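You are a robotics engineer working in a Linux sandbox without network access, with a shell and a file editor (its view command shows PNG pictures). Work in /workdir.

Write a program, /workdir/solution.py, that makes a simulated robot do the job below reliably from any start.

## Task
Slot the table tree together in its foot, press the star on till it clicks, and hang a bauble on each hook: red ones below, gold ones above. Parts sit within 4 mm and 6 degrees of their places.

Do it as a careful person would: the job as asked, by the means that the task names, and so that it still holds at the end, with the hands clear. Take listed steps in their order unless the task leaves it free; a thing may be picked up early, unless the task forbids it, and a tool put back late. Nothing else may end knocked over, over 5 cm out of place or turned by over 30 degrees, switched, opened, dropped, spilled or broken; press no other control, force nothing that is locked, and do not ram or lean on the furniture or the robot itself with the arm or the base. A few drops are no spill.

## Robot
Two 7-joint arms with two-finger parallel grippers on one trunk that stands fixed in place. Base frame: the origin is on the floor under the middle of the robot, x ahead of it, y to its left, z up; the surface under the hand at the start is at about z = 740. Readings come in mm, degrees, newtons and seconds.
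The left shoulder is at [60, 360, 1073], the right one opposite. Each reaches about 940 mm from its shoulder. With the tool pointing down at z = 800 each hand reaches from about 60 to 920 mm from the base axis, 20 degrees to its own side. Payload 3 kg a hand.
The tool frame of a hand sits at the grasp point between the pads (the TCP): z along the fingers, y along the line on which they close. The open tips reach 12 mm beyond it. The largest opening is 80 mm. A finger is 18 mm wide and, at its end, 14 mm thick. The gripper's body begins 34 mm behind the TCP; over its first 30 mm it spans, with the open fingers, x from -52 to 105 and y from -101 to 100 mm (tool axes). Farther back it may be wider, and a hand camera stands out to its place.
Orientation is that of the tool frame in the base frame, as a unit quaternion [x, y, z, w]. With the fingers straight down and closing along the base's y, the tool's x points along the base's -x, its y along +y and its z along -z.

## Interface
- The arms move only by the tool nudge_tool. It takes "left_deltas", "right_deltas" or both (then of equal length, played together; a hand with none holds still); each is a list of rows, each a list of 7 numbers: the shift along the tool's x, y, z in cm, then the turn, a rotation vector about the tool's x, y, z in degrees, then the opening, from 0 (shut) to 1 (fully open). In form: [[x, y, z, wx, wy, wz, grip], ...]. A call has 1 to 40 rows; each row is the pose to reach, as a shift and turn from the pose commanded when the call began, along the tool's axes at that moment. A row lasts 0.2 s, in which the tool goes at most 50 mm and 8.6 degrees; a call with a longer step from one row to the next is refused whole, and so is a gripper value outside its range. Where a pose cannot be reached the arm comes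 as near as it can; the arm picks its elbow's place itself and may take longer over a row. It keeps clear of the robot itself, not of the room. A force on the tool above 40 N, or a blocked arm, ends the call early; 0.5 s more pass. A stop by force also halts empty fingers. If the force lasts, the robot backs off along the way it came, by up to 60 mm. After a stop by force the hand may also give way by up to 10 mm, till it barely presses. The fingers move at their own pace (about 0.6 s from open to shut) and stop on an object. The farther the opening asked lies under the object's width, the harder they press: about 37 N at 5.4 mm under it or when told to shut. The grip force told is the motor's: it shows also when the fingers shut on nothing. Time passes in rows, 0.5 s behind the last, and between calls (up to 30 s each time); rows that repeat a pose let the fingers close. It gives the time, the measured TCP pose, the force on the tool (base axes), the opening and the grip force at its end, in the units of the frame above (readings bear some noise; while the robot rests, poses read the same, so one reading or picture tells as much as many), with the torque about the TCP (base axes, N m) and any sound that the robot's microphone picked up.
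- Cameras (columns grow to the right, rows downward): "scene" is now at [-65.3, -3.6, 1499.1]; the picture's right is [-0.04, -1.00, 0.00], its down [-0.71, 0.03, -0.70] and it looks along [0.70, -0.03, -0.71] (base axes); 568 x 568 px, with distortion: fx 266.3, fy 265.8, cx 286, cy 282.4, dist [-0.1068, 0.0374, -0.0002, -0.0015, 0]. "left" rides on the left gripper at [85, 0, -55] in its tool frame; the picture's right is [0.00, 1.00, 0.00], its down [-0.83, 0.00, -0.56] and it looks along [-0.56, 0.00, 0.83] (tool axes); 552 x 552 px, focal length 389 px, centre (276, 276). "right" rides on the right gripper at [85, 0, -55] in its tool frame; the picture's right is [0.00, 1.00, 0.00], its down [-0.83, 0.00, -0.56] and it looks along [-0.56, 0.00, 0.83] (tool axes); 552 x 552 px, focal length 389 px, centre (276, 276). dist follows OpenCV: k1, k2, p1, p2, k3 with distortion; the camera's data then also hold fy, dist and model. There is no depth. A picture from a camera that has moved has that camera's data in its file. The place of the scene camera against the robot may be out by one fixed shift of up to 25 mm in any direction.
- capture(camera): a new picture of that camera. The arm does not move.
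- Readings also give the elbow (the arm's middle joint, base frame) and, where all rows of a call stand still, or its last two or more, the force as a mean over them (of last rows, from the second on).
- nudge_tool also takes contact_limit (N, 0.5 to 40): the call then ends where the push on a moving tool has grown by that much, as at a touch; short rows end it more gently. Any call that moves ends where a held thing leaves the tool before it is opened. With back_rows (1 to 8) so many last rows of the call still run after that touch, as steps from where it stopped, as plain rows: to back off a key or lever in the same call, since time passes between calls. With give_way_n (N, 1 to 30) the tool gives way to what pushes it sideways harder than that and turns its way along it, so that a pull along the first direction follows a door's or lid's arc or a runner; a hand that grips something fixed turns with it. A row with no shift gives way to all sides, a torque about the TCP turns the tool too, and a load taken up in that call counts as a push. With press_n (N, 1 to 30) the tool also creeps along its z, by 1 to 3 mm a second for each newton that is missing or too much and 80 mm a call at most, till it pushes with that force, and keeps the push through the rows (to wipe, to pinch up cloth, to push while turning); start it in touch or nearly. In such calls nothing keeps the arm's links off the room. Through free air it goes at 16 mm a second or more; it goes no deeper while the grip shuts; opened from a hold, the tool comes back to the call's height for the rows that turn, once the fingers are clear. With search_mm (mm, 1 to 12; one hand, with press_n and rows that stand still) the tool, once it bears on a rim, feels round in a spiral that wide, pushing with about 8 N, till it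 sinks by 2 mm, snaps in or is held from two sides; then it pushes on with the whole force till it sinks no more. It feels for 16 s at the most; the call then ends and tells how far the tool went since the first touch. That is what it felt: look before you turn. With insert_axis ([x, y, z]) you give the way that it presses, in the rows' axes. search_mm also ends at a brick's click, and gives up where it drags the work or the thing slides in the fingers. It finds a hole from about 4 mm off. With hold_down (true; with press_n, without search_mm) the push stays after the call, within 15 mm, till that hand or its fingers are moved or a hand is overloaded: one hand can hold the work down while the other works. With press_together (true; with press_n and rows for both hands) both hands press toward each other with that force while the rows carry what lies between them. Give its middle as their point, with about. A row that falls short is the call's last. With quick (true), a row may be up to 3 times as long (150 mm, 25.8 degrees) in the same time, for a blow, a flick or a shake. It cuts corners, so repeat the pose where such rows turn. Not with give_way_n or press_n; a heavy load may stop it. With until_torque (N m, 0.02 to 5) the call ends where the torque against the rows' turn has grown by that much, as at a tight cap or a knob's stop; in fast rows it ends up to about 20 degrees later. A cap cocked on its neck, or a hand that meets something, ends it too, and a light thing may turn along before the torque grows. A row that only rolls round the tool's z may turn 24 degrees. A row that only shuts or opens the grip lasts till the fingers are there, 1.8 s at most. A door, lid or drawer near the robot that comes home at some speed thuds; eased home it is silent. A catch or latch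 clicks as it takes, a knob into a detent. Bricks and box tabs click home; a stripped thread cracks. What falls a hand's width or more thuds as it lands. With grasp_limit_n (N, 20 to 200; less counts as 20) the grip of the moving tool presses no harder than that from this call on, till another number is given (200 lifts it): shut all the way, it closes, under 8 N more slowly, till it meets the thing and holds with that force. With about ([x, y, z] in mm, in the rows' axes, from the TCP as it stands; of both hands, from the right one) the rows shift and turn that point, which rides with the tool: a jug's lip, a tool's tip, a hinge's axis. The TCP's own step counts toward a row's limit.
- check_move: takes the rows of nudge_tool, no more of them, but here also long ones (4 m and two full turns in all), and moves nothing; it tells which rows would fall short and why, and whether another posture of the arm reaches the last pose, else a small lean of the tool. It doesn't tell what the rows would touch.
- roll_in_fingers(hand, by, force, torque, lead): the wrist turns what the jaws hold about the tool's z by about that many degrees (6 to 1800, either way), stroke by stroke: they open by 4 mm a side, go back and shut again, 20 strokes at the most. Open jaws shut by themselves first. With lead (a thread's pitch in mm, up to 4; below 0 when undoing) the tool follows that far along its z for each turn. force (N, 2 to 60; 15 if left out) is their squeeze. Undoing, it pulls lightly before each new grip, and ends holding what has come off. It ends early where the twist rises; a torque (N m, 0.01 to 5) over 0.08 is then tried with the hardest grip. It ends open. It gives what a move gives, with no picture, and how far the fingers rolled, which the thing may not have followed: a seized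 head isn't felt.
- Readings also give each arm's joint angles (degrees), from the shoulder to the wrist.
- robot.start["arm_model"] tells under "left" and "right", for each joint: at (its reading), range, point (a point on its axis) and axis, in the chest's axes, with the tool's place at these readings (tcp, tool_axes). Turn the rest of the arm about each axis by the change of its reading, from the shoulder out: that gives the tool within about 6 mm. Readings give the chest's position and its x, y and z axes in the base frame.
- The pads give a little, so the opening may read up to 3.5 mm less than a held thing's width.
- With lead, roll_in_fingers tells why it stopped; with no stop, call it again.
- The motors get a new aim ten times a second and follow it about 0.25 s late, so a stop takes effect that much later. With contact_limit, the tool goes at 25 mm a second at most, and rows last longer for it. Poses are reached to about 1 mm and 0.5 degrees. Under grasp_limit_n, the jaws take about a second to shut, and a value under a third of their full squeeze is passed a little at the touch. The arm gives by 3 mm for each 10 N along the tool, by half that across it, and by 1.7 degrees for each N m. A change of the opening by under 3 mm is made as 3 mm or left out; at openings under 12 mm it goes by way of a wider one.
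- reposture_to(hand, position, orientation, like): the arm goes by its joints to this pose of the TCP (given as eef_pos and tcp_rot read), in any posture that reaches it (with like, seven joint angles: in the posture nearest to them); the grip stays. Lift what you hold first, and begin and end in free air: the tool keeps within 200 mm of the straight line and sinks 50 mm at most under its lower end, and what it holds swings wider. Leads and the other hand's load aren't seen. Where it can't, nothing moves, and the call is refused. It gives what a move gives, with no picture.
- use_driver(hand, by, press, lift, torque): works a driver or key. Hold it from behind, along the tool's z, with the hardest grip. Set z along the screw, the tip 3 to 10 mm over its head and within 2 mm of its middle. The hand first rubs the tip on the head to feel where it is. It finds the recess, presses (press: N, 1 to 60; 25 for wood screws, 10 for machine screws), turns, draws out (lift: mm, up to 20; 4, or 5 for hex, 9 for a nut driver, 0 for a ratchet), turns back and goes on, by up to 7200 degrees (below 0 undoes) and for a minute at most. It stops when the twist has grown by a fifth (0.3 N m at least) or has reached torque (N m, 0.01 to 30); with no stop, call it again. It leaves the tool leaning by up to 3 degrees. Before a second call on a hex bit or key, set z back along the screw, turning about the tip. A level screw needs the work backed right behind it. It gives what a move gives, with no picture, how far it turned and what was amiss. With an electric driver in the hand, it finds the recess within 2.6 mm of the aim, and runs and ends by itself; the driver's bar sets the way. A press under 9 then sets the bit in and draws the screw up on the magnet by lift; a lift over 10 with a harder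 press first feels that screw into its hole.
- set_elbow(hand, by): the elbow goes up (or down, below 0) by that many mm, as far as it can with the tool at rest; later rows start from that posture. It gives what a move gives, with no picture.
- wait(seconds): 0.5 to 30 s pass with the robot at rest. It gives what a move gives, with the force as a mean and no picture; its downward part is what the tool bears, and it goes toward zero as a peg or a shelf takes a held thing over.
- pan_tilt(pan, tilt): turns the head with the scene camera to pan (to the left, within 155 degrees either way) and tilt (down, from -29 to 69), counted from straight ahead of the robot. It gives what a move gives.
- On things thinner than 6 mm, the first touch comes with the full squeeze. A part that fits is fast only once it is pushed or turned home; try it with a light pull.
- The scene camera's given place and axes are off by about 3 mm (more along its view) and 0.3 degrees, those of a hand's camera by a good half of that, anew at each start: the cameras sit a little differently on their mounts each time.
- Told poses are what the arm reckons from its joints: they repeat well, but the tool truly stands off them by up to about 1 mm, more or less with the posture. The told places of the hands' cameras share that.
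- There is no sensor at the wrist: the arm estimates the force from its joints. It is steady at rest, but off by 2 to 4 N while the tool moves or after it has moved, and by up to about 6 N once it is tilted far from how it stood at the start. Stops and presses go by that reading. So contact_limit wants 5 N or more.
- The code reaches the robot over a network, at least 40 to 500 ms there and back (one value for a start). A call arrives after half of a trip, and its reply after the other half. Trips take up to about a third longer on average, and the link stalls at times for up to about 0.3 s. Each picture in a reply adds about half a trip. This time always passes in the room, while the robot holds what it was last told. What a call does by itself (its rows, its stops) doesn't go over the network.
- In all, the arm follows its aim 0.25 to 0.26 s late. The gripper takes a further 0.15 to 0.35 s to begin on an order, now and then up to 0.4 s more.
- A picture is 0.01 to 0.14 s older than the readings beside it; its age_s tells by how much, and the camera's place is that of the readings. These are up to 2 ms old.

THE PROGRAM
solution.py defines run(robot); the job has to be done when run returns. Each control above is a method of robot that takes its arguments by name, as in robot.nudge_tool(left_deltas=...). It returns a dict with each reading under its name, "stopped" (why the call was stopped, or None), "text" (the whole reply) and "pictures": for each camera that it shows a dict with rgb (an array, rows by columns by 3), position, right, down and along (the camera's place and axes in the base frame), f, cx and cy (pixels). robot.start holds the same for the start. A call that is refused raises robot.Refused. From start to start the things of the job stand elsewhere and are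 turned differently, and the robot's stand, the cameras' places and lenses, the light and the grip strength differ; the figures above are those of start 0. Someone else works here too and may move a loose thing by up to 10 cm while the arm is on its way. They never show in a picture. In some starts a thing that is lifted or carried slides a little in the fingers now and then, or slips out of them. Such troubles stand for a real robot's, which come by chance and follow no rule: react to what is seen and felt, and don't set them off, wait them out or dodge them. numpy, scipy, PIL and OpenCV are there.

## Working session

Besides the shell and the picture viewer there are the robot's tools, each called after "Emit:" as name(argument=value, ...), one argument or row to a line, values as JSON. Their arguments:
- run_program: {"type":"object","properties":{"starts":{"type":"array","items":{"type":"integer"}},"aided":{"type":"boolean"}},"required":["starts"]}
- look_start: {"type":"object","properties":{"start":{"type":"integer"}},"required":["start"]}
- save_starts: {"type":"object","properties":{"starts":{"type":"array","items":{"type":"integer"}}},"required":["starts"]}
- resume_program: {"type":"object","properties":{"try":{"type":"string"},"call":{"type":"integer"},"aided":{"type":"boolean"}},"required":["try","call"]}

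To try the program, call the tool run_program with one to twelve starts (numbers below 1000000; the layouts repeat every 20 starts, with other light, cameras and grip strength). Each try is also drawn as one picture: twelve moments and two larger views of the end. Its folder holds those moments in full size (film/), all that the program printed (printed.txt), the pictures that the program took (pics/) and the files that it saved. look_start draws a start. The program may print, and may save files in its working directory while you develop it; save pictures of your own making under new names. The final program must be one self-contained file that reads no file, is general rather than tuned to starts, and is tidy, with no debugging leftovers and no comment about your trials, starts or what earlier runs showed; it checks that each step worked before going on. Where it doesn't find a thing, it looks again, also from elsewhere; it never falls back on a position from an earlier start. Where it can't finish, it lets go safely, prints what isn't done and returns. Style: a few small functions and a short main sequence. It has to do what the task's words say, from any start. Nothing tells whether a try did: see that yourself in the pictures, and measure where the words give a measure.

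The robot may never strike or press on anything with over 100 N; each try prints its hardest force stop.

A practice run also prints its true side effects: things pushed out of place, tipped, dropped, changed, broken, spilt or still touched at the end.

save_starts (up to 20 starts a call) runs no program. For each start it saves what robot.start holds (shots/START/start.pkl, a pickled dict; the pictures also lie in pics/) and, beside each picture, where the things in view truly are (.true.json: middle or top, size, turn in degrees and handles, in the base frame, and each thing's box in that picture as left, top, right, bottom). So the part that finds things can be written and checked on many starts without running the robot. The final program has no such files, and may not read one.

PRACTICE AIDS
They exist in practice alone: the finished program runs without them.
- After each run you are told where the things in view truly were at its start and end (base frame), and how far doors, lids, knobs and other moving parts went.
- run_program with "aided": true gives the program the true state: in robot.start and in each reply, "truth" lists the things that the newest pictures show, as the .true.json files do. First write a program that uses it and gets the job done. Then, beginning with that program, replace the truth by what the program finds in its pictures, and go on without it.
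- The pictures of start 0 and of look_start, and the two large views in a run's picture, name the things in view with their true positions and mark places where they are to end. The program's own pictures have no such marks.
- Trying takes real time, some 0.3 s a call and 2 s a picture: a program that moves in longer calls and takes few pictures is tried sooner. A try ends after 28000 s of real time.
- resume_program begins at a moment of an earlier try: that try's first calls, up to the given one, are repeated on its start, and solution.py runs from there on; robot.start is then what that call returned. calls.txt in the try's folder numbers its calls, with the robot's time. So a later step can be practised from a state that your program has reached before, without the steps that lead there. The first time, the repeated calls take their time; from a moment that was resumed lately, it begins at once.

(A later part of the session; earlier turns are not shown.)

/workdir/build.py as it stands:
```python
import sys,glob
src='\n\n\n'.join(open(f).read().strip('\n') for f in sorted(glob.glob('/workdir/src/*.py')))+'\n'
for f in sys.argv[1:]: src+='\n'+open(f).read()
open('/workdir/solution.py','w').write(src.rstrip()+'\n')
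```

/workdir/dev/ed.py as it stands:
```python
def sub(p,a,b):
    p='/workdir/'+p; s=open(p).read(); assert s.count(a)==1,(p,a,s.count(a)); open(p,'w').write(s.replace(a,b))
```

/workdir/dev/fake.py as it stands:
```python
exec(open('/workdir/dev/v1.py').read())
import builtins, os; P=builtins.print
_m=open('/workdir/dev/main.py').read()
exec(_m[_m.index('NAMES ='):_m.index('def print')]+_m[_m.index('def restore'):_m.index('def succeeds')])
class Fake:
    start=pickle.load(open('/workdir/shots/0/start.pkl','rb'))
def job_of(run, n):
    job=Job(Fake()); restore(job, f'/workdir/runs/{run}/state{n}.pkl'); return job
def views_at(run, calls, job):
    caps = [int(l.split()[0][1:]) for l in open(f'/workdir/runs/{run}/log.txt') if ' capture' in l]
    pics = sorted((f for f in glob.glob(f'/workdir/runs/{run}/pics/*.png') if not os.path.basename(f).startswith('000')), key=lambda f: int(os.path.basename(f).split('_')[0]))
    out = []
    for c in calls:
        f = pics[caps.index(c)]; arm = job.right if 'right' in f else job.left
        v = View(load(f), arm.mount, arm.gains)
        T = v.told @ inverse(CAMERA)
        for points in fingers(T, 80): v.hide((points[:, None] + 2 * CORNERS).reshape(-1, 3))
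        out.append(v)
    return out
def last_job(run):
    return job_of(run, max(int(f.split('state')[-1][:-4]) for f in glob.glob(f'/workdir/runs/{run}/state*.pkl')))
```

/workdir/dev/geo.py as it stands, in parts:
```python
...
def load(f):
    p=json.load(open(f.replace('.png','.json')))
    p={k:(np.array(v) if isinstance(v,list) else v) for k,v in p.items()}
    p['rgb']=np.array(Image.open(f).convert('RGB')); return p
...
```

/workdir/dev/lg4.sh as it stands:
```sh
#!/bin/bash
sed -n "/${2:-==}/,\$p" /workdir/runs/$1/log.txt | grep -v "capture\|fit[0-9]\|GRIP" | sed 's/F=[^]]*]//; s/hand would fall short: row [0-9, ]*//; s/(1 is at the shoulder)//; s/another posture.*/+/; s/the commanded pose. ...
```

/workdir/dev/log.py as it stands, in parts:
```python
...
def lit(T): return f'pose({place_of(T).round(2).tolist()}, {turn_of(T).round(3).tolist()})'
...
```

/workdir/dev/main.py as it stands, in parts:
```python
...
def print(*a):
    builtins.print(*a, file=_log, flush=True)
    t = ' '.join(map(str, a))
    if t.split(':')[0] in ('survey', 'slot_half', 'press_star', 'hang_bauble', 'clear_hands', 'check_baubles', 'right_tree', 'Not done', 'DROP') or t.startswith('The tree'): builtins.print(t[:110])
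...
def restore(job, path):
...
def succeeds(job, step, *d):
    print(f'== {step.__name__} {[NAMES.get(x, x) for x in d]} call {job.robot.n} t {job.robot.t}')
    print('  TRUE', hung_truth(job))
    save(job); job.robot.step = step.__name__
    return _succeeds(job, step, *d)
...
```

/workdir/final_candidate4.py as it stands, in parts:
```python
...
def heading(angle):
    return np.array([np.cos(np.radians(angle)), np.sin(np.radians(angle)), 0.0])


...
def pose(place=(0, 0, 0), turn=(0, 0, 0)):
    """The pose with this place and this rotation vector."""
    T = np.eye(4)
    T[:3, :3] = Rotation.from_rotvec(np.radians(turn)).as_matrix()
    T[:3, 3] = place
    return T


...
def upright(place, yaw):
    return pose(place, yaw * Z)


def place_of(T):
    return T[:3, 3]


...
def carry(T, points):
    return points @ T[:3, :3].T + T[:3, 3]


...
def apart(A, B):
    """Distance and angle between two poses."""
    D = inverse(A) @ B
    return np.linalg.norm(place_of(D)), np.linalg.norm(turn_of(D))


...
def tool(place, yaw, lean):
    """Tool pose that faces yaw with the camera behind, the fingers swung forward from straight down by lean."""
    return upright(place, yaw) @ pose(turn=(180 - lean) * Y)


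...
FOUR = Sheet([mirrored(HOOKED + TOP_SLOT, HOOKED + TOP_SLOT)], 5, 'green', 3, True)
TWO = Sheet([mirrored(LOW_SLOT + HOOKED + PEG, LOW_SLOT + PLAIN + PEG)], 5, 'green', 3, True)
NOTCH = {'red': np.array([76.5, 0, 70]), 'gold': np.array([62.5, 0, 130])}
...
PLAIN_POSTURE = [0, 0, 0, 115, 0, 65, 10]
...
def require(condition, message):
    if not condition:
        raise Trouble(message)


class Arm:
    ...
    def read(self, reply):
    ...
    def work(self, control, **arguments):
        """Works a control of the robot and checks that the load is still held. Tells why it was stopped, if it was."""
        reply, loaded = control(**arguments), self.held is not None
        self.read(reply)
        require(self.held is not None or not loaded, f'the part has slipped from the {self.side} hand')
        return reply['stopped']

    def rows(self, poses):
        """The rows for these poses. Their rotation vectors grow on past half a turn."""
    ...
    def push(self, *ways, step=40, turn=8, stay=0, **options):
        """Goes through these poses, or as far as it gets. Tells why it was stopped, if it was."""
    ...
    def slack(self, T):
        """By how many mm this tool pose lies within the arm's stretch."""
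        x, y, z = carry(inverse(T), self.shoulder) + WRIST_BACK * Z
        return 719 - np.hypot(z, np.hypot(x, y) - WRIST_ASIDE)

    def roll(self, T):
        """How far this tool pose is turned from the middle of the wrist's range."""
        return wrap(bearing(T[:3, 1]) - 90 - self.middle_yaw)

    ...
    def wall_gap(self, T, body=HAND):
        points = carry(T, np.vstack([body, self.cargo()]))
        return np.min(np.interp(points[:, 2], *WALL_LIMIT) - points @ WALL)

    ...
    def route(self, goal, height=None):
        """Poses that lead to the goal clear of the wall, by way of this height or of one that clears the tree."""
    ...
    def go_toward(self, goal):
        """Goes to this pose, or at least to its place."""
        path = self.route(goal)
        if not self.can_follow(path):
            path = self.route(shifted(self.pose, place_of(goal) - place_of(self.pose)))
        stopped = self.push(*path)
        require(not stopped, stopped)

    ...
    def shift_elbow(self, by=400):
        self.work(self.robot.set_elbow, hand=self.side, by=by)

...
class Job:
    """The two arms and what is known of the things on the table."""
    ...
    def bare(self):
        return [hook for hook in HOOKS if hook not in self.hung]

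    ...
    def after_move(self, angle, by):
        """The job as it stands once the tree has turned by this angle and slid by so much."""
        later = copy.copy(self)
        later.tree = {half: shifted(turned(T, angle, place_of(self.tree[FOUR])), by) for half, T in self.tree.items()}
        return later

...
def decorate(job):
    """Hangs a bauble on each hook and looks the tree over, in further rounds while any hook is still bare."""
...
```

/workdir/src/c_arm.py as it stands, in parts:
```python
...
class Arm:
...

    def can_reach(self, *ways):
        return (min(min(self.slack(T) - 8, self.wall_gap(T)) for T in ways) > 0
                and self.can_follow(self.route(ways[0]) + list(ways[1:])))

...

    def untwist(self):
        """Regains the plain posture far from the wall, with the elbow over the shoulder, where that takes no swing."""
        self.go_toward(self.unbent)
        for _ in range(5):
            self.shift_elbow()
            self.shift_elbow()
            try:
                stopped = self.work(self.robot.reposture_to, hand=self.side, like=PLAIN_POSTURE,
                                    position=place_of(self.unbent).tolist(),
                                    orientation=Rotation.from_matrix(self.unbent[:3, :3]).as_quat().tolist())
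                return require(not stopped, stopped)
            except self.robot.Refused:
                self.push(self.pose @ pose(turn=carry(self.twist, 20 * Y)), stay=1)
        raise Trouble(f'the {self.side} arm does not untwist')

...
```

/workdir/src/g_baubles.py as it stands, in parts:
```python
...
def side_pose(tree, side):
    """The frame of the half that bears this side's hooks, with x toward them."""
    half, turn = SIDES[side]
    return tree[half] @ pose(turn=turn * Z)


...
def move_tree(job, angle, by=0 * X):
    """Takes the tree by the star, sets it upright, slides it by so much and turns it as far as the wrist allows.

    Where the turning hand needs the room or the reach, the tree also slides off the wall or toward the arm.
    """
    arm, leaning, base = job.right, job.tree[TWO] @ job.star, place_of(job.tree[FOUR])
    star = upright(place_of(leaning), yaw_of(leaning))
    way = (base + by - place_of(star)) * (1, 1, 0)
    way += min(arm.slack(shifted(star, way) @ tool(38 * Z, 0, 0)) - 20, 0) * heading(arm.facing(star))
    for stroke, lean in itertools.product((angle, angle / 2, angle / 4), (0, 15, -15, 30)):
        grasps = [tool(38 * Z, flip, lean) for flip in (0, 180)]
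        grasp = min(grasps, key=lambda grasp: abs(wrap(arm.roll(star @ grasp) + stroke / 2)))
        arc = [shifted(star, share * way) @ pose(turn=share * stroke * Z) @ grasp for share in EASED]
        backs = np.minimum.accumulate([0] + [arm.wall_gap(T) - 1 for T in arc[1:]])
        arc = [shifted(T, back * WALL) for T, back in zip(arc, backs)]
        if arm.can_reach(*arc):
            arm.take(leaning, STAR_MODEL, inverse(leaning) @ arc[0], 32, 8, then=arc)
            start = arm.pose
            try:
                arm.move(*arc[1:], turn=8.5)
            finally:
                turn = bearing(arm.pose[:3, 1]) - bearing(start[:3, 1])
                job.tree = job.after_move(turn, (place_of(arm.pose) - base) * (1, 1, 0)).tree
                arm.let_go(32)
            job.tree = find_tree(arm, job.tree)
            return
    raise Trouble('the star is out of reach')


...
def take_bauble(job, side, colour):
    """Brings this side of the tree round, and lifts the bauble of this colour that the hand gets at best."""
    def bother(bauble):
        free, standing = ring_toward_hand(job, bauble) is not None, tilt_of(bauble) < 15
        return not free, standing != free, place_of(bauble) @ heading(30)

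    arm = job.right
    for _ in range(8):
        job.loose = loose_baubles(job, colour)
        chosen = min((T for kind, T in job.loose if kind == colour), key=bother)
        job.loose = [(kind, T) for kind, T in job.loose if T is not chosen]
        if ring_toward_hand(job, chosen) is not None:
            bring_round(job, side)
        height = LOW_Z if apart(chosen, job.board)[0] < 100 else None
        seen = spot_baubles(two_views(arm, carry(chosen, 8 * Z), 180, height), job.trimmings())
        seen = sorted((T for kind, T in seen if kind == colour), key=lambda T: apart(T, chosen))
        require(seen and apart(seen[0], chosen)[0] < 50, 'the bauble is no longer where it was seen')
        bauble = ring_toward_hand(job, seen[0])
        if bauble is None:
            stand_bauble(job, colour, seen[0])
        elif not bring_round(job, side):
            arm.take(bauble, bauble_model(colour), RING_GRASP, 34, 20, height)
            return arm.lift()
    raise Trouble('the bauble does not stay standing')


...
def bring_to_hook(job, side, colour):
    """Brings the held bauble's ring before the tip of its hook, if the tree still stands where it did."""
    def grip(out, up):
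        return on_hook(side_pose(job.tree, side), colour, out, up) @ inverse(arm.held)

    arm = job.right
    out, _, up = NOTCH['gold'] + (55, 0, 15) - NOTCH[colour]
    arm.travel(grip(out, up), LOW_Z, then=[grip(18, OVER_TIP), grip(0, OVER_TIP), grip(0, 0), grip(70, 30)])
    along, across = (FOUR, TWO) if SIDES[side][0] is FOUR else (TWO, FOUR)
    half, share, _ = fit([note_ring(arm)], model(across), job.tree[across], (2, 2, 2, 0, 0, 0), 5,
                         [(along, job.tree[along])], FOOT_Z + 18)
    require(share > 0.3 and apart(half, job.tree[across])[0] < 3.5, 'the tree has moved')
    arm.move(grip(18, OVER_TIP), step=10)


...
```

```bash
cd /workdir && python - <<'E'
exec(open('/workdir/dev/ed.py').read())
sub('src/g_baubles.py','''    require(share > 0.3 and apart(half, job.tree[across])[0] < 3.5, 'the tree has moved')
''','''    off = (place_of(half) - place_of(job.tree[across])) @ axes
    require(share > 0.3 and np.all(np.abs(off) < (3.5, 5, 3)), 'the tree has moved')
    job.tree = job.after_move(0, axes @ (off * Y)).tree
''')
sub('src/g_baubles.py','''    arm = job.right
    out, _, up = NOTCH''','''    arm, axes = job.right, side_pose(job.tree, side)[:3, :3]
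    out, _, up = NOTCH''')
E
sed -n '560,607p' runs/116_start4035/calls.txt | awk '{printf "%s:%s:%s ",$1,$2,substr($4,1,6)}'; echo; sed -n '450,470p' runs/116_start4023/calls.txt | awk '{printf "%s:%s:%s ",$1,$2,substr($4,1,6)}'
python - <<'E'
import pickle,numpy as np
np.set_printoptions(precision=2,suppress=True)
d=pickle.load(open('/workdir/runs/117_start4023/state382.pkl','rb'))
print(d['hung'],d['tree'],d['star'], np.degrees(np.arctan2(*(d['tree']['two']@d['star'])[1::-1,0])))
E
```

```text
560:943.7:nudge_ 561:944.0:captur 562:945.1:check_ 563:947.9:nudge_ 564:948.1:captur 565:948.5:check_ 566:951.4:nudge_ 567:951.6:captur 568:953.6:check_ 569:953.9:check_ 570:954.2:check_ 571:959.0:nudge_ 572:959.3:captur 573:960.8:nudge_ 574:963.2:nudge_ 575:965.1:nudge_ 576:967.0:nudge_ 577:967.2:check_ 578:967.5:check_ 579:969.6:nudge_ 580:970.7:set_el 581:971.8:set_el 582:974.3:nudge_ 583:975.3:set_el 584:976.4:set_el 585:978.2:nudge_ 586:979.2:set_el 587:980.3:set_el 588:982.2:nudge_ 589:983.3:set_el 590:984.4:set_el 591:986.2:nudge_ 592:987.2:set_el 593:988.3:set_el 594:990.1:nudge_ 595:991.9:wait 596:992.2:check_ 597:996.7:nudge_ 598:1001.8:nudge_ 599:1003.5:nudge_ 600:1004.9:nudge_ 601:1005.2:check_ 602:1008.7:nudge_ 603:1009.0:check_ 604:1012.0:nudge_ 605:1013.3:set_el 606:1014.5:set_el 607:1017.3:repost 
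450:705.4:captur 451:705.6:check_ 452:708.6:nudge_ 453:709.5:set_el 454:709.6:captur 455:710.2:check_ 456:713.0:nudge_ 457:714.5:set_el 458:714.6:captur 459:714.8:check_ 460:717.5:nudge_ 461:718.4:set_el 462:718.5:captur 463:719.2:check_ 464:722.2:nudge_ 465:722.2:captur 466:722.4:check_ 467:725.6:nudge_ 468:727.6:set_el 469:727.6:captur 470:730.9:wait [('far', 'red'), ('far', 'gold'), ('left', 'red'), ('left', 'gold')] {'four': array([[  0.49,   0.87,  -0.  , 746.72],
       [ -0.87,   0.49,   0.  ,   2.99],
       [  0.  ,  -0.  ,   1.  , 746.42],
       [  0.  ,   0.  ,   0.  ,   1.  ]]), 'two': array([[ -0.88,   0.47,  -0.  , 746.8 ],
       [ -0.47,  -0.88,   0.  ,   3.12],
       [ -0.  ,   0.  ,   1.  , 746.26],
       [  0.  ,   0.  ,   0.  ,   1.  ]])} [[ -0.88   0.47  -0.     0.  ]
 [ -0.47  -0.88   0.    -0.  ]
 [  0.     0.     1.   200.  ]
 [  0.     0.     0.     1.  ]] 56.58689624394612
```

```bash
cd /workdir && cat > /tmp/res.py <<'E'
def _run(robot):
    job = Job(robot); restore(job, '/workdir/runs/117_start4023/state382.pkl')
    job.tree = job.after_move(-1, np.array([11, 5, 0])).tree
    decorate(job)
    succeeds(job, clear_hands); builtins.print(job.bare())
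E
python build.py dev/log.py dev/main.py /tmp/res.py
```

```text
(no output)
```

Emit:
resume_program(
  try="116_start4023",
  call=470,
)

```text
start 4023: the program ran to its end; ended at 1094 s after 273 calls; force stops 0; side effects: none; picture: runs/118_start4023/film.png
truly, at the start (base frame, mm): tree foot middle [754.0, 6.0, 750.0], turned -130.0 degrees; four-hook tree half middle [846.0, 214.0, 844.0], turned -116.0 degrees; two-hook tree half middle [784.0, 268.0, 850.0], turned -116.0 degrees; hanging bauble middle [422.0, -43.0, 776.0], turned -119.0 degrees; hanging bauble middle [445.0, -125.0, 776.0], turned -119.0 degrees; hanging bauble middle [393.0, -95.0, 776.0], turned -119.0 degrees; hanging bauble middle [474.0, -73.0, 776.0], turned -119.0 degrees; hanging bauble middle [363.0, -148.0, 776.0], turned -119.0 degrees; hanging bauble middle [415.0, -177.0, 776.0], turned -119.0 degrees; tree star middle [497.0, -155.0, 785.0], turned 151.0 degrees; bauble board middle [445.0, -125.0, 751.0], turned -119.0 degrees; tree board middle [818.0, 246.0, 748.0], turned -116.0 degrees
truly, at the end (base frame, mm): tree foot middle [748.0, 2.0, 750.0], turned -147.0 degrees; four-hook tree half middle [748.0, 2.0, 846.0], turned -147.0 degrees; two-hook tree half middle [742.0, 11.0, 852.0], turned 123.0 degrees; hanging bauble middle [686.0, -39.0, 795.0], turned -146.0 degrees; hanging bauble middle [708.0, 65.0, 795.0], turned 123.0 degrees; hanging bauble middle [714.0, 55.0, 855.0], turned 123.0 degrees; hanging bauble middle [698.0, -31.0, 855.0], turned -146.0 degrees; hanging bauble middle [810.0, 43.0, 795.0], turned 33.0 degrees; hanging bauble middle [798.0, 35.0, 855.0], turned 34.0 degrees; tree star middle [748.0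, 3.0, 975.0], turned 61.0 degrees; bauble board middle [446.0, -126.0, 751.0], turned -120.0 degrees
hang_bauble: the star is out of reach
hang_bauble: the star is out of reach
hang_bauble: the star is out of reach
hang_bauble: the star is out of reach
hang_bauble: the star is out of reach
hang_bauble: the star is out of reach
[]
```

```bash
cd /workdir && grep -n "check\|out of reach\|fit_halves\|GRIP" runs/118_start4023/log.txt | cut -c1-260 | head -12; echo ...; grep -n -B8 -A6 -m1 "GRIP" runs/118_start4023/log.txt | cut -c1-200
```

```text
7:  fit_halves 0.63 four [758.6   7.7 746.6] yaw -62.4 tilt [-0.  -0.2] two [758.7   8.3 746.6] yaw -152.6 tilt [0.1 0.2]
17:hang_bauble: the star is out of reach
30:  fit_halves 0.62 four [758.6   7.8 746.3] yaw -62.2 tilt [-0.1 -0.1] two [759.    8.3 746.2] yaw -152.7 tilt [0.1 0.2]
39:hang_bauble: the star is out of reach
54:  fit_halves 0.64 four [758.5   7.7 746.4] yaw -62.2 tilt [-0.1 -0.1] two [759.    8.1 746.3] yaw -152.8 tilt [0.1 0.2]
64:hang_bauble: the star is out of reach
77:  fit_halves 0.64 four [758.5   7.6 746.4] yaw -62.3 tilt [-0.1 -0.2] two [758.7   8.  746.3] yaw -152.7 tilt [0.1 0.2]
86:hang_bauble: the star is out of reach
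100:  fit_halves 0.64 four [758.6   7.7 746.6] yaw -61.9 tilt [-0.  -0.1] two [758.9   7.8 746.4] yaw -153.0 tilt [0.1 0.1]
110:hang_bauble: the star is out of reach
123:  fit_halves 0.61 four [758.6   7.8 746.8] yaw -62.0 tilt [-0.  -0.1] two [758.8   8.  746.6] yaw -152.9 tilt [0.1 0.2]
132:hang_bauble: the star is out of reach
...
153-  #163 elbow right 945.6 [41, -26, -21, 163, -11, 39, -29] None
154-  #164 capture {'camera': 'right'}
155-  spot_baubles r[423. -44. 767.]y61t2 g[476. -74. 767.]y60t3
156-  #167 t=951.2 r 15  p=[735.2, -1.8, 1045.4] F=[-2.5, 0.6, -0.8] w=32.5 q=[36, 46, -15, 54, 11, 81, -12] 
157-  #168 capture {'camera': 'right'}
158-  fit15 take gold n=1 share=0.65 [758.2   8.  946.5] yaw 55.4 tilt [-0.1 -0. ]
159-  #169 t=952.6 r 3  p=[757.1, 6.9, 1019.5] F=[-1.0, 1.5, -0.4] w=32.5 q=[32, 58, -11, 37, 9, 86, -30] 
160-  #170 t=955.0 r 9 {'contact_limit': 10} p=[758.0, 8.6, 984.9] F=[-1.2, -1.1, 0.4] w=32.5 q=[32, 58, -11, 42, 9, 81, -30] 
161:  #171 GRIP right w=8.1 t=956.9 p=[758.1, 8.7, 985.0]
162-  #171 t=956.9 r 4  p=[758.1, 8.7, 985.0] F=[-1.1, -1.2, 0.7] w=8.1 q=[32, 58, -11, 42, 9, 81, -30] 
163-  #172 t=965.3 r 39  p=[747.6, 1.6, 984.6] F=[0.4, 0.6, 1.0] w=8.1 q=[41, 53, -25, 54, 20, 76, 50] 
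164-  #173 t=967.1 r 4  p=[747.5, 2.1, 984.1] F=[-1.2, -0.3, -1.4] w=32.0 q=[41, 53, -25, 54, 20, 76, 50] 
165-  #174 t=968.5 r 4  p=[747.4, 1.7, 1028.2] F=[-1.3, 0.2, -2.1] w=32.0 q=[39, 52, -24, 48, 20, 83, 51] 
166-  #176 t=972.2 r 15  p=[623.2, -122.6, 1021.0] F=[-1.4, 1.4, 0.6] w=79.8 q=[36, 8, -15, 122, 24, 36, -55] 
167-  #177 capture {'camera': 'right'}
```

```bash
cd /workdir && cat > /tmp/h3.py <<'E'
exec(open('/workdir/dev/fake.py').read())
job=Job(Fake()); arm=job.right
for p in ((758.8,8),):
  star=upright((*p,946.4),55)
  for flip in (0,180):
    for lean in (-15,-8,0,8,15,30):
        g=tool(38*Z,flip,lean)
        P(p,flip,lean,'roll',round(arm.roll(star@g)),[ (round(arm.slack(star@pose(turn=a*Z)@g)),round(arm.wall_gap(star@pose(turn=a*Z)@g))) for a in (0,-20,-40,-60,-85)])
E
python /tmp/h3.py
```

```text
(758.8, 8) 0 -15 roll -20 [(-45, 4), (-51, -4), (-50, -6), (-42, -8), (-24, -13)]
(758.8, 8) 0 -8 roll -20 [(-20, 3), (-23, -2), (-23, -1), (-19, 14), (-9, 17)]
(758.8, 8) 0 0 roll -20 [(7, 1), (7, 1), (7, 6), (7, 24), (7, 54)]
(758.8, 8) 0 8 roll -20 [(34, -1), (37, 3), (36, 13), (32, 34), (23, 68)]
(758.8, 8) 0 15 roll -20 [(56, -3), (61, 5), (60, 19), (53, 43), (36, 73)]
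(758.8, 8) 0 30 roll -20 [(97, -2), (106, 11), (105, 34), (92, 64), (61, 97)]
(758.8, 8) 180 -15 roll 160 [(56, -3), (61, 5), (60, 19), (53, 30), (36, 19)]
(758.8, 8) 180 -8 roll 160 [(34, -1), (37, 3), (36, 13), (32, 23), (23, 10)]
(758.8, 8) 180 0 roll 160 [(7, 1), (7, 1), (7, 6), (7, 24), (7, 9)]
(758.8, 8) 180 8 roll 160 [(-20, 3), (-23, -2), (-23, -1), (-19, 14), (-9, 17)]
(758.8, 8) 180 15 roll 160 [(-45, 4), (-51, -4), (-50, -6), (-42, -8), (-24, -13)]
(758.8, 8) 180 30 roll 160 [(-96, 9), (-108, -3), (-106, -20), (-91, -56), (-55, -73)]
```

```bash
cd /workdir && cat /tmp/reel.py | head -40; timeout 120 python /tmp/reel.py 2>&1 | tail -15; grep -h "WALL_LIMIT =\|WALL_LIMIT=" src_bak*/*.py | uniq
```

```text
import json,glob,numpy as np,cv2
def P(n,s,z): return np.array([0.719*n+0.695*s,-0.695*n+0.719*s,z])
fs=['081_start117/pics/190_left','081_start101/pics/220_left','084_start120/pics/193_left','084_start120/pics/079_left']
ims=[]
for f in fs:
    j=json.load(open('/workdir/runs/'+f+'.json')); im=cv2.imread(glob.glob('/workdir/runs/'+f+'.[pj][np]g')[0])
    def pr(p):
        d=p-np.array(j['position']); z=d@j['along']; return (int(276+389*d@j['right']/z),int(276+389*d@j['down']/z))
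    for n,z,c in ((645,1085,(255,0,0)),(661,1084,(0,0,255)),(763,1085,(0,255,0))):
        cv2.line(im,pr(P(n,330,z)),pr(P(n,640,z)),c,1)
    ims.append(im); print(j['position'])
cv2.imwrite('/tmp/reel.png',np.vstack([np.hstack(ims[:2]),np.hstack(ims[2:])]))
[667.2, 226.2, 1035.6]
[634.6, 264.7, 1036.8]
[686.2, 210.0, 1038.2]
[534.7, 66.2, 1176.4]
WALL, WALL_LIMIT = heading(-44), ((1055, 1095, 1320, 1390), (750, 645, 645, 500))
WALL, WALL_LIMIT = heading(-44), ((1040, 1078, 1320, 1390), (750, 645, 645, 500))
WALL, WALL_LIMIT = heading(-44), ((1035, 1073, 1320, 1390), (750, 645, 645, 500))
WALL, WALL_LIMIT = heading(-44), ((1055, 1095, 1320, 1390), (750, 645, 645, 500))
WALL, WALL_LIMIT = heading(-44), ((1040, 1078, 1320, 1390), (750, 645, 645, 500))
```

```bash
cd /workdir && python - <<'E'
exec(open('/workdir/dev/ed.py').read())
sub('src/g_baubles.py','''    for stroke, lean in itertools.product((angle, angle / 2, angle / 4), (0, 15, -15, 30)):
''','''    for leeway, stroke, lean in itertools.product((0, 6), (angle, angle / 2, angle / 4), (0, 15, -15, 30)):
''')
sub('src/g_baubles.py','if arm.can_reach(*arc):','if arm.can_reach(*arc, leeway=leeway):')
sub('src/c_arm.py','''    def can_reach(self, *ways):
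        return (min(min(self.slack(T) - 8, self.wall_gap(T)) for T in ways) > 0
''','''    def can_reach(self, *ways, leeway=0):
        return (min(min(self.slack(T) - 8, self.wall_gap(T)) for T in ways) > -leeway
''')
E
python build.py dev/log.py dev/main.py /tmp/res.py
cat > /tmp/h5.py <<'E'
exec(open('/workdir/dev/fake.py').read())
import json
job=Job(Fake()); arm=job.right
class Done(Exception): pass
def take(*a,**k): raise Done(k['then'])
arm.take=take; arm.can_follow=lambda p: True; arm.route=lambda g: []
for L in range(20):
    f=sorted(glob.glob(f'/workdir/shots/{L}/pics/*.true.json'))
    c=[t['centre'] for g in f for t in json.load(open(g))['things'] if t['name']=='tree foot'][0]
    out=[]
    for d in (0*X,6*heading(0),6*heading(-44),6*heading(28)):
        bad=0
        for yaw in range(0,180,15):
            T=upright(np.array([*c[:2],746])+d,yaw); job.tree={FOUR:T,TWO:T}; job.star=pose(200*Z)
            try: move_tree(job,-88)
            except Done: pass
            except Trouble: bad+=1
        out.append(bad)
    if any(out): P(L,c,out)
E
python /tmp/h5.py
```

```text
0 [730.0, -47.0, 750.0] [2, 3, 4, 2]
10 [728.0, -25.0, 750.0] [0, 0, 1, 0]
```

Emit:
resume_program(
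  try="116_start4023",
  call=470,
)

```text
start 4023: the program ran to its end; ended at 895 s after 124 calls; force stops 0; side effects: none; picture: runs/119_start4023/film.png
truly, at the start (base frame, mm): tree foot middle [754.0, 6.0, 750.0], turned -130.0 degrees; four-hook tree half middle [846.0, 214.0, 844.0], turned -116.0 degrees; two-hook tree half middle [784.0, 268.0, 850.0], turned -116.0 degrees; hanging bauble middle [422.0, -43.0, 776.0], turned -119.0 degrees; hanging bauble middle [445.0, -125.0, 776.0], turned -119.0 degrees; hanging bauble middle [393.0, -95.0, 776.0], turned -119.0 degrees; hanging bauble middle [474.0, -73.0, 776.0], turned -119.0 degrees; hanging bauble middle [363.0, -148.0, 776.0], turned -119.0 degrees; hanging bauble middle [415.0, -177.0, 776.0], turned -119.0 degrees; tree star middle [497.0, -155.0, 785.0], turned 151.0 degrees; bauble board middle [445.0, -125.0, 751.0], turned -119.0 degrees; tree board middle [818.0, 246.0, 748.0], turned -116.0 degrees
truly, at the end (base frame, mm): tree foot middle [748.0, 2.0, 750.0], turned -146.0 degrees; four-hook tree half middle [748.0, 2.0, 846.0], turned -146.0 degrees; two-hook tree half middle [742.0, 11.0, 852.0], turned 123.0 degrees; hanging bauble middle [685.0, -41.0, 795.0], turned -147.0 degrees; hanging bauble middle [708.0, 64.0, 795.0], turned 123.0 degrees; hanging bauble middle [714.0, 54.0, 855.0], turned 123.0 degrees; hanging bauble middle [697.0, -33.0, 855.0], turned -145.0 degrees; hanging bauble middle [810.0, 43.0, 795.0], turned 34.0 degrees; hanging bauble middle [798.0, 36.0, 855.0], turned 34.0 degrees; tree star middle [748.0, 2.0, 975.0], turned 61.0 degrees; bauble board middle [446.0, -126.0, 751.0], turned -120.0 degrees
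[]
```

```bash
cd /workdir && cp -r src src_bak15 && cat > /tmp/res.py <<'E'
def _run(robot):
    job = Job(robot); arm = job.right; arm.opening = 0
    P = builtins.print
    P(lit(arm.pose), arm.joints, arm.width, 'roll', arm.roll(arm.pose))
    P(robot.check_move(**arm.rows(arm.route(arm.unbent)))['text'][:400])
    arm.go_toward(arm.unbent)
    P(lit(arm.pose), arm.joints)
    for _ in range(5):
        arm.shift_elbow(); arm.shift_elbow()
        P(arm.joints, arm.elbow_z)
        try:
            arm.work(robot.reposture_to, hand='right', like=PLAIN_POSTURE, position=place_of(arm.unbent).tolist(), orientation=Rotation.from_matrix(arm.unbent[:3, :3]).as_quat().tolist()); P('ok'); break
        except robot.Refused as e:
            P(str(e)[:160])
            arm.push(arm.pose @ pose(turn=carry(arm.twist, 20 * Y)), stay=1)
E
python build.py dev/log.py dev/main.py /tmp/res.py
```

```text
(no output)
```

Emit:
resume_program(
  try="116_start4035",
  call=576,
)

```text
start 4035: the program ran to its end; ended at 990 s after 23 calls; force stops 0; side effects: tree bauble3 is still touched; picture: runs/120_start4035/film.png
truly, at the start (base frame, mm): tree foot middle [741.0, 5.0, 750.0], turned -133.0 degrees; four-hook tree half middle [865.0, 196.0, 844.0], turned -105.0 degrees; two-hook tree half middle [793.0, 238.0, 850.0], turned -105.0 degrees; hanging bauble middle [565.0, -89.0, 776.0], turned -172.0 degrees; hanging bauble middle [514.0, -157.0, 776.0], turned -172.0 degrees; hanging bauble middle [506.0, -98.0, 776.0], turned -172.0 degrees; hanging bauble middle [574.0, -148.0, 776.0], turned -172.0 degrees; hanging bauble middle [446.0, -107.0, 776.0], turned -172.0 degrees; hanging bauble middle [455.0, -166.0, 776.0], turned -172.0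 degrees; tree star middle [523.0, -217.0, 785.0], turned 98.0 degrees; bauble board middle [514.0, -157.0, 751.0], turned -172.0 degrees; tree board middle [831.0, 222.0, 748.0], turned -105.0 degrees
truly, at the end (base frame, mm): tree foot middle [740.0, 9.0, 750.0], turned -141.0 degrees; four-hook tree half middle [740.0, 9.0, 846.0], turned -141.0 degrees; two-hook tree half middle [734.0, 17.0, 852.0], turned 128.0 degrees; hanging bauble middle [683.0, -39.0, 795.0], turned -142.0 degrees; hanging bauble middle [694.0, 68.0, 795.0], turned 128.0 degrees; hanging bauble middle [449.0, -97.0, 974.0], turned 9.0 degrees; hanging bauble middle [702.0, 57.0, 855.0], turned 128.0 degrees; hanging bauble middle [788.0, 47.0, 855.0], turned 39.0 degrees; tree star middle [740.0, 9.0, 975.0], turned 69.0 degrees; bauble board middle [515.0, -155.0, 751.0], turned -171.0 degrees
pose([447.3, -104.4, 833.9], [-31.889, 157.002, 5.694]) [20.3, 22.2, 27.5, 135.5, 106.2, -18.0, -88.5] 24.4 roll -52.03253894191241
right hand would fall short: row 4, 5, 6, 7, 8, 9 (row 4: joint 5, 6 at its end (1 is at the shoulder); short by 9.0 mm and 0.0 degrees; another posture of the arm reaches the last pose)
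pose([446.7, -104.3, 982.1], [-31.84, 156.766, 6.173]) [12.4, 7.9, 27.0, 121.2, 163.8, -32.9, -152.2]
[12.3, 7.9, 27.1, 121.2, 163.8, -32.9, -152.2] 1376.1
it found no way there; nothing moved
[-100.0, 5.9, 137.5, 137.0, 159.9, -8.8, -149.8] 1394.0
it found no way there; nothing moved
[-116.5, 13.6, 148.8, 150.5, 158.2, 17.2, -153.6] 1397.0
it found no way there; nothing moved
[-113.3, 14.9, 138.9, 160.8, 154.2, 46.6, -157.3] 1394.0
it found no way there; nothing moved
[-110.6, 0.2, 132.8, 166.1, 153.6, 85.9, -155.2] 1389.1
it found no way there; nothing moved
```

```bash
cd /workdir && python - <<'E'
exec(open('/workdir/dev/ed.py').read())
sub('src/c_arm.py','''        self.go_toward(self.unbent)
        for _ in range(5):
''','''        for _ in range(5):
            if apart(self.pose, self.unbent)[0] > 20:
                self.go_toward(self.unbent)
''')
E
cat > /tmp/res.py <<'E'
def _run(robot):
    job = Job(robot); arm = job.right; arm.opening = 0
    try: arm.untwist()
    except Trouble as e: builtins.print(e)
    builtins.print(lit(arm.pose), arm.joints, arm.width)
E
python build.py dev/log.py dev/main.py /tmp/res.py; cat src/d_g_stand.py
```

```text
# ---------------------------------------------------------------- standing up what has fallen

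DISC = np.array([radius * heading(angle) for radius in (10, 25, 40) for angle in range(0, 360, 20)])
FINGERTIP_SIDES = [(0, 9), (180, 9), (90, 14), (-90, 14)]


def edge_grasps(relief, thing, height, width):
    """Grasps across a lying sheet, on its edges at this height, with the fingertips just clear of what it lies on."""
    grasps = []
    for side, lean in itertools.product((90, -90), range(-135, 136, 5)):
        T = thing @ tool(height * Z, side, lean) @ pose(-5 * Z)
        low = min(map(relief.below, fingers(T, width + 16)))
        if low > -9:
            grasps.append(inverse(thing) @ shifted(T, max(0.5 - low, 0) * Z))
    return sorted(grasps, key=lambda grasp: (thing @ grasp)[2, 2])


def push_aside(job, relief, bulk):
    """Pushes a thing that is hemmed in a little way into the open, with the shut fingertips."""
    def crowding(way):
        around = middle * (1, 1, 0) + 30 * heading(way) + (points[:, 2].min() + 6) * Z + DISC
        return np.mean(relief.over(around) < 0) - 0.15 * heading(way) @ unit(job.open_spot() - middle)

    middle, points = bulk[0].mean(axis=0), np.vstack(bulk)
    ways = sorted(range(0, 360, 15), key=crowding)
    for arm in job.arms_in_turn():
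        for way, aside, (turn, reach) in itertools.product(ways, (0, 7, -7), FINGERTIP_SIDES):
            behind, line = np.max((middle - points) @ heading(way)), middle + aside * heading(way + 90)
            start, there, end = (tool(line + (ahead - reach) * heading(way), way + turn, 0)
                                 for ahead in (-behind - 4, 0, 14))
            rise = 1.5 - min(relief.room(start, 0), relief.room(there, 0))
            start, end = shifted(start, rise * Z), shifted(end, rise * Z)
            if rise < 18 and arm.fits(relief, start, 0) and arm.can_reach(start, end):
                arm.opening = 0
                arm.travel(shifted(start, 50 * Z), then=[start, end])
                if not arm.push(start, step=5, stay=1, contact_limit=8):
                    arm.push(end, step=2, contact_limit=8)
                return arm.move(shifted(arm.pose, 50 * Z), step=15)
    raise Trouble('the hands have no room to pick it up')


def set_anew(arm, relief, thing, shapes, width, plans):
    """Sets a thing down anew by the first plan that suits this arm, and tells about where."""
    for grasp, opening, goals in plans:
        if not arm.fits(relief, thing @ grasp, opening):
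            continue
        goals = sorted((T for T in goals if arm.fits(relief, T @ grasp, width + 16)),
                       key=lambda T: abs(arm.roll(T @ grasp)) + apart(T, thing)[0] / 4)
        for goal in goals[:6] if goals and arm.can_reach(thing @ grasp) else []:
            if arm.can_reach(goal @ grasp):
                arm.take(thing, shapes, inverse(thing) @ shifted(thing @ grasp, -1.5 * Z), opening, width)
                arm.lift()
                arm.set_down(goal)
                return goal


def stand_up(job, relief, thing, shapes, width, plans):
    """Sets a fallen thing down anew or pushes it, and tells about where it is.

    For an arm, plans gives grasps, each with its opening and the poses to go to.
    """
    for arm in job.arms_in_turn():
        goal = set_anew(arm, relief, thing, shapes, width, plans(arm))
        if goal is not None:
            break
    else:
        push_aside(job, relief, bulk_of(shapes, thing))
    job.left.park()
    return thing if goal is None else goal
```

Emit:
resume_program(
  try="116_start4035",
  call=576,
)

```text
start 4035: the program ran to its end; ended at 993 s after 24 calls; force stops 0; side effects: tree bauble3 is still touched; picture: runs/121_start4035/film.png
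truly, at the start (base frame, mm): tree foot middle [741.0, 5.0, 750.0], turned -133.0 degrees; four-hook tree half middle [865.0, 196.0, 844.0], turned -105.0 degrees; two-hook tree half middle [793.0, 238.0, 850.0], turned -105.0 degrees; hanging bauble middle [565.0, -89.0, 776.0], turned -172.0 degrees; hanging bauble middle [514.0, -157.0, 776.0], turned -172.0 degrees; hanging bauble middle [506.0, -98.0, 776.0], turned -172.0 degrees; hanging bauble middle [574.0, -148.0, 776.0], turned -172.0 degrees; hanging bauble middle [446.0, -107.0, 776.0], turned -172.0 degrees; hanging bauble middle [455.0, -166.0, 776.0], turned -172.0 degrees; tree star middle [523.0, -217.0, 785.0], turned 98.0 degrees; bauble board middle [514.0, -157.0, 751.0], turned -172.0 degrees; tree board middle [831.0, 222.0, 748.0], turned -105.0 degrees
truly, at the end (base frame, mm): tree foot middle [740.0, 9.0, 750.0], turned -141.0 degrees; four-hook tree half middle [740.0, 9.0, 846.0], turned -141.0 degrees; two-hook tree half middle [734.0, 17.0, 852.0], turned 128.0 degrees; hanging bauble middle [683.0, -39.0, 795.0], turned -142.0 degrees; hanging bauble middle [694.0, 68.0, 795.0], turned 128.0 degrees; hanging bauble middle [485.0, -13.0, 1073.0], turned 46.0 degrees; hanging bauble middle [702.0, 57.0, 855.0], turned 128.0 degrees; hanging bauble middle [799.0, 56.0, 795.0], turned 39.0 degrees; hanging bauble middle [788.0, 47.0, 855.0], turned 39.0 degrees; tree star middle [740.0, 9.0, 975.0], turned 69.0 degrees; bauble board middle [515.0, -155.0, 751.0], turned -171.0 degrees
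the right arm does not untwist
pose([489.4, -19.5, 1081.2], [-39.832, 73.166, 94.212]) [-109.3, -10.1, 127.8, 143.1, 124.3, 99.2, -121.7] 24.4
```

```bash
cd /workdir && sed 's/F=[^]]*]//' runs/121_start4035/log.txt | cut -c1-200; echo; grep -h -B1 "reposture right" runs/10[24]_*/log.txt runs/11[0-7]_*/log.txt | grep elbow | sed 's/.*\[/[/' | sort | uniq | shuf -n 25 --random-source=solution.py
```

```text
  #1 check right hand would fall short: row 4, 5, 6, 7, 8, 9 (row 4: joint 5, 6 at its end (1 is at the shoulder); short by 9.0 mm and 0.0 degrees; another posture of the arm reaches the last pose)
  #2 GRIP right w=24.4 t=969.3 p=[446.9, -104.3, 981.7]
  #2 t=969.3 r 9  p=[446.9, -104.3, 981.7]  w=24.4 q=[14, 8, 26, 121, 164, -33, -153] 
  #3 elbow right 970.4 [13, 8, 26, 121, 164, -33, -153] None
  #4 elbow right 971.5 [13, 8, 26, 121, 164, -33, -153] None
  #5 t=974.1 r 4  p=[447.2, -105.4, 981.0]  w=24.4 q=[-100, 6, 138, 137, 159, -9, -149] 
  #6 check right hand would fall short: row 4, 5, 6, 7, 8, 9 (row 4: joint 5, 6 at its end (1 is at the shoulder); short by 5.0 mm and 2.0 degrees; another posture of the arm reaches the last pose)
  #7 t=976.4 r 6  p=[489.5, -19.8, 1081.6]  w=24.4 q=[-30, 11, 80, 114, 144, -29, -132] 
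  #8 elbow right 977.5 [-30, 11, 80, 114, 144, -29, -132] None
  #9 elbow right 978.5 [-30, 11, 80, 114, 144, -29, -132] None
  #10 t=980.4 r 4  p=[488.7, -20.2, 1081.5]  w=24.4 q=[-75, 15, 119, 128, 146, -3, -138] 
  #11 elbow right 981.7 [-86, 12, 131, 131, 132, -1, -121] None
  #12 elbow right 982.8 [-86, 12, 131, 131, 132, -1, -121] None
  #13 t=984.6 r 4  p=[488.9, -20.3, 1081.1]  w=24.4 q=[-90, 18, 127, 140, 128, 25, -125] 
  #14 elbow right 985.9 [-105, 14, 141, 141, 127, 29, -120] None
  #15 elbow right 987.0 [-105, 14, 141, 141, 127, 29, -120] None
  #16 t=988.8 r 4  p=[489.0, -19.5, 1081.1]  w=24.4 q=[-104, 8, 130, 145, 122, 60, -122] 
  #17 elbow right 989.8 [-104, 8, 130, 145, 122, 60, -122] None
  #18 elbow right 990.9 [-104, 8, 130, 145, 122, 60, -122] None
  #19 t=992.7 r 4  p=[489.4, -19.5, 1081.2]  w=24.4 q=[-109, -10, 128, 143, 124, 99, -122] 

[142, -20, -117, 116, -132, -31, -92] None
[-53, 7, 94, 117, -8, 63, 24] None
[39, 0, 0, 118, 0, 62, 18] None
[-87, 1, 126, 118, -1, 63, 19] None
[-86, 0, 124, 117, 0, 63, 18] None
[136, -87, -91, 157, -121, 133, 118] None
[-85, 0, 124, 117, 0, 63, 19] None
[-86, 1, 125, 118, 0, 63, 19] None
[-88, 1, 127, 117, 0, 63, 19] None
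[126, -6, -86, 118, -6, 63, 23] None
[-53, -10, 88, 117, 11, 64, 10] None
[-88, 0, 127, 117, 0, 63, 18] None
[56, 15, -17, 96, -1, 93, -204] None
[129, -6, -89, 117, -7, 63, 23] None
[-89, 0, 127, 118, 0, 63, 19] None
[-83, 1, 122, 118, -1, 63, 19] None
[-55, 3, 94, 118, -3, 63, 20] None
[-51, -3, 88, 117, 3, 63, 16] None
[128, 10, -92, 117, 12, 64, 10] None
[107, 0, -69, 117, 0, 63, 18] None
[-86, 1, 125, 118, 0, 63, 18] None
[-61, 1, 100, 117, -1, 63, 19] None
[152, -11, -105, 151, -104, 71, 105] None
[-74, -20, 91, 120, -116, -33, 119] None
[-61, 2, 100, 118, -2, 63, 20] None
```

```bash
cd /workdir && python - <<'E'
import pickle,numpy as np
np.set_printoptions(precision=2,suppress=True)
s=pickle.load(open('/workdir/shots/0/start.pkl','rb'))
for k in ('left','right'): print(k,str(s['arm_model'][k])[:1200])
E
```

```text
left {'at': [11.4, -13.75, 7.27, 128.72, 1.9, 64.97, 17.61], 'range': [[-164.0, 164.0], [-99.0, 99.0], [-164.0, 164.0], [6.0, 174.0], [-164.0, 164.0], [-33.0, 179.0], [-209.0, 119.0]], 'point': [[60.0, 360.0, 0.0], [60.0, 360.0, 0.0], [-13.6, 374.8, 306.9], [62.2, 348.9, 326.4], [426.2, 230.2, 238.4], [426.2, 230.2, 238.4], [510.0, 203.6, 131.4]], 'axis': [[0.0, 0.0, -1.0], [0.1976, 0.9803, 0.0], [0.233, -0.047, -0.9713], [0.3165, 0.9481, 0.0301], [-0.8632, 0.2747, 0.4236], [0.3032, 0.9529, 0.0], [0.0005, -0.0001, 1.0]], 'slides': [False, False, False, False, False, False, False], 'tcp': [509.9, 203.6, 31.4], 'tool_axes': [[-1.0, 0.0007, 0.0005], [0.0007, 1.0, 0.0001], [-0.0005, 0.0001, -1.0]]}
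right {'at': [5.11, -32.5, 5.45, 146.58, 3.2, 65.86, 8.43], 'range': [[-164.0, 164.0], [-99.0, 99.0], [-164.0, 164.0], [6.0, 174.0], [-164.0, 164.0], [-33.0, 179.0], [-209.0, 119.0]], 'point': [[60.0, -360.0, 0.0], [60.0, -360.0, 0.0], [-109.1, -375.1, 266.5], [-40.8, -361.2, 310.6], [338.5, -300.5, 228.6], [338.5, -300.5, 228.6], [425.5, -287.6, 121.6]], 'axis': [[0.0, 0.0, 1.0], [-0.0891, 0.996, 0.0], [-0.5352, -0.0479, 0.8434], [-0.1686, 0.9844, -0.051], [0.9026, 0.1333, -0.4093], [-0.1462, 0.9893, -0.0001], [-0.0003, -0.0001, -1.0]], 'slides': [False, False, False, False, False, False, False], 'tcp': [425.5, -287.6, 21.6], 'tool_axes': [[-1.0, 0.0005, 0.0003], [0.0005, 1.0, -0.0001], [-0.0003, -0.0001, -1.0]]}
```

```bash
cd /workdir && python - <<'E'
exec(open('/workdir/dev/ed.py').read())
sub('src/c_arm.py','''        for _ in range(5):
            if apart(self.pose, self.unbent)''','''        for _ in range(9):
            if apart(self.pose, self.unbent)''')
sub('src/c_arm.py','''                self.push(self.pose @ pose(turn=carry(self.twist, 20 * Y)), stay=1)
''','''                self.unwind_wrist()
''')
sub('src/c_arm.py','''    def untwist(self):
''','''    def unwind_wrist(self):
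        """Swings the tool a little, so that the wrist bends the plain way or, once it does, the forearm rolls back."""
        roll, bend = self.joints[4:6]
        axis = Y if bend < 20 or abs(roll) < 30 else -self.sign * np.sign(roll) * X
        self.push(self.pose @ pose(turn=carry(self.twist, 20 * axis)), stay=1)

    def untwist(self):
''')
E
python build.py dev/log.py dev/main.py /tmp/res.py
```

```text
(no output)
```

Emit:
resume_program(
  try="116_start4035",
  call=576,
)

```text
start 4035: the program ran to its end; ended at 1009 s after 40 calls; force stops 0; side effects: tree bauble3 is still touched; picture: runs/122_start4035/film.png
truly, at the start (base frame, mm): tree foot middle [741.0, 5.0, 750.0], turned -133.0 degrees; four-hook tree half middle [865.0, 196.0, 844.0], turned -105.0 degrees; two-hook tree half middle [793.0, 238.0, 850.0], turned -105.0 degrees; hanging bauble middle [565.0, -89.0, 776.0], turned -172.0 degrees; hanging bauble middle [514.0, -157.0, 776.0], turned -172.0 degrees; hanging bauble middle [506.0, -98.0, 776.0], turned -172.0 degrees; hanging bauble middle [574.0, -148.0, 776.0], turned -172.0 degrees; hanging bauble middle [446.0, -107.0, 776.0], turned -172.0 degrees; hanging bauble middle [455.0, -166.0, 776.0], turned -172.0 degrees; tree star middle [523.0, -217.0, 785.0], turned 98.0 degrees; bauble board middle [514.0, -157.0, 751.0], turned -172.0 degrees; tree board middle [831.0, 222.0, 748.0], turned -105.0 degrees
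truly, at the end (base frame, mm): tree foot middle [740.0, 9.0, 750.0], turned -141.0 degrees; four-hook tree half middle [740.0, 9.0, 846.0], turned -141.0 degrees; two-hook tree half middle [734.0, 17.0, 852.0], turned 128.0 degrees; hanging bauble middle [683.0, -39.0, 795.0], turned -142.0 degrees; hanging bauble middle [694.0, 68.0, 795.0], turned 128.0 degrees; hanging bauble middle [485.0, -31.0, 1083.0], turned -80.0 degrees; hanging bauble middle [702.0, 57.0, 855.0], turned 128.0 degrees; hanging bauble middle [799.0, 56.0, 795.0], turned 39.0 degrees; hanging bauble middle [788.0, 47.0, 855.0], turned 39.0 degrees; bauble board middle [515.0, -155.0, 751.0], turned -171.0 degrees
the right arm does not untwist
pose([489.2, -19.9, 1080.3], [75.784, -119.928, -16.272]) [-115.4, -30.9, 137.9, 80.9, 26.5, 115.1, -42.3] 24.4
```

```bash
cd /workdir && sed 's/F=[^]]*]//' runs/122_start4035/log.txt | cut -c1-140 | tail -16
```

```text
  #16 t=989.0 r 4  p=[489.6, -19.5, 1080.7]  w=24.4 q=[-111, 11, 143, 139, 87, 38, -86] 
  #17 elbow right 990.1 [-111, 11, 143, 139, 87, 38, -86] None
  #18 elbow right 991.1 [-111, 11, 143, 139, 87, 38, -86] None
  #19 t=992.9 r 4  p=[489.7, -20.1, 1079.8]  w=24.4 q=[-109, 8, 140, 132, 54, 46, -60] 
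  #20 elbow right 994.0 [-109, 8, 140, 132, 54, 46, -60] None
  #21 elbow right 995.0 [-109, 8, 140, 132, 54, 46, -60] None
  #22 t=996.8 r 4  p=[489.3, -20.0, 1080.6]  w=24.4 q=[-109, 5, 142, 126, 28, 53, -39] 
  #23 elbow right 997.9 [-109, 5, 142, 126, 28, 53, -39] None
  #24 elbow right 998.9 [-109, 5, 142, 126, 28, 53, -39] None
  #25 t=1000.7 r 4  p=[489.1, -20.0, 1080.0]  w=24.4 q=[-111, -10, 137, 108, 35, 83, -44] 
  #26 elbow right 1001.8 [-111, -10, 137, 108, 35, 83, -44] None
  #27 elbow right 1002.8 [-111, -10, 137, 108, 35, 83, -44] None
  #28 t=1004.6 r 4  p=[489.7, -20.1, 1080.9]  w=24.4 q=[-105, -14, 136, 102, 19, 87, -38] 
  #29 elbow right 1005.6 [-105, -14, 136, 102, 19, 87, -38] None
  #30 elbow right 1006.6 [-105, -14, 136, 102, 19, 87, -38] None
  #31 t=1008.5 r 4  p=[489.2, -19.9, 1080.3]  w=24.4 q=[-115, -31, 138, 81, 26, 115, -42] 
```

```bash
cd /workdir && cat > /tmp/res.py <<'E'
def _run(robot):
    job = Job(robot); arm = job.right; arm.opening = 0
    P = builtins.print
    P('left', lit(job.left.pose), job.left.joints)
    def attempt(T, like=PLAIN_POSTURE):
        P(lit(arm.pose), arm.joints)
        try:
            arm.work(robot.reposture_to, hand='right', like=like, position=place_of(T).tolist(), orientation=Rotation.from_matrix(T[:3, :3]).as_quat().tolist()); P('ok', arm.joints); return True
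        except robot.Refused as e: P(str(e)[:200])
    attempt(arm.unbent) or attempt(arm.unbent, [-100, 0, 139, 117, 0, 63, 19])
    arm.push(arm.unbent, stay=1)
    attempt(arm.unbent)
E
python build.py dev/log.py dev/main.py /tmp/res.py; head -3 runs/122_start4035/calls.txt; grep -n "99[678]\." runs/122_start4035/calls.txt
```

```text
1 0.2 s check_move
2 2.7 s nudge_tool
3 3.0 s check_move
598:598 996.8 s nudge_tool
599:599 997.9 s set_elbow
600:600 998.9 s set_elbow
```

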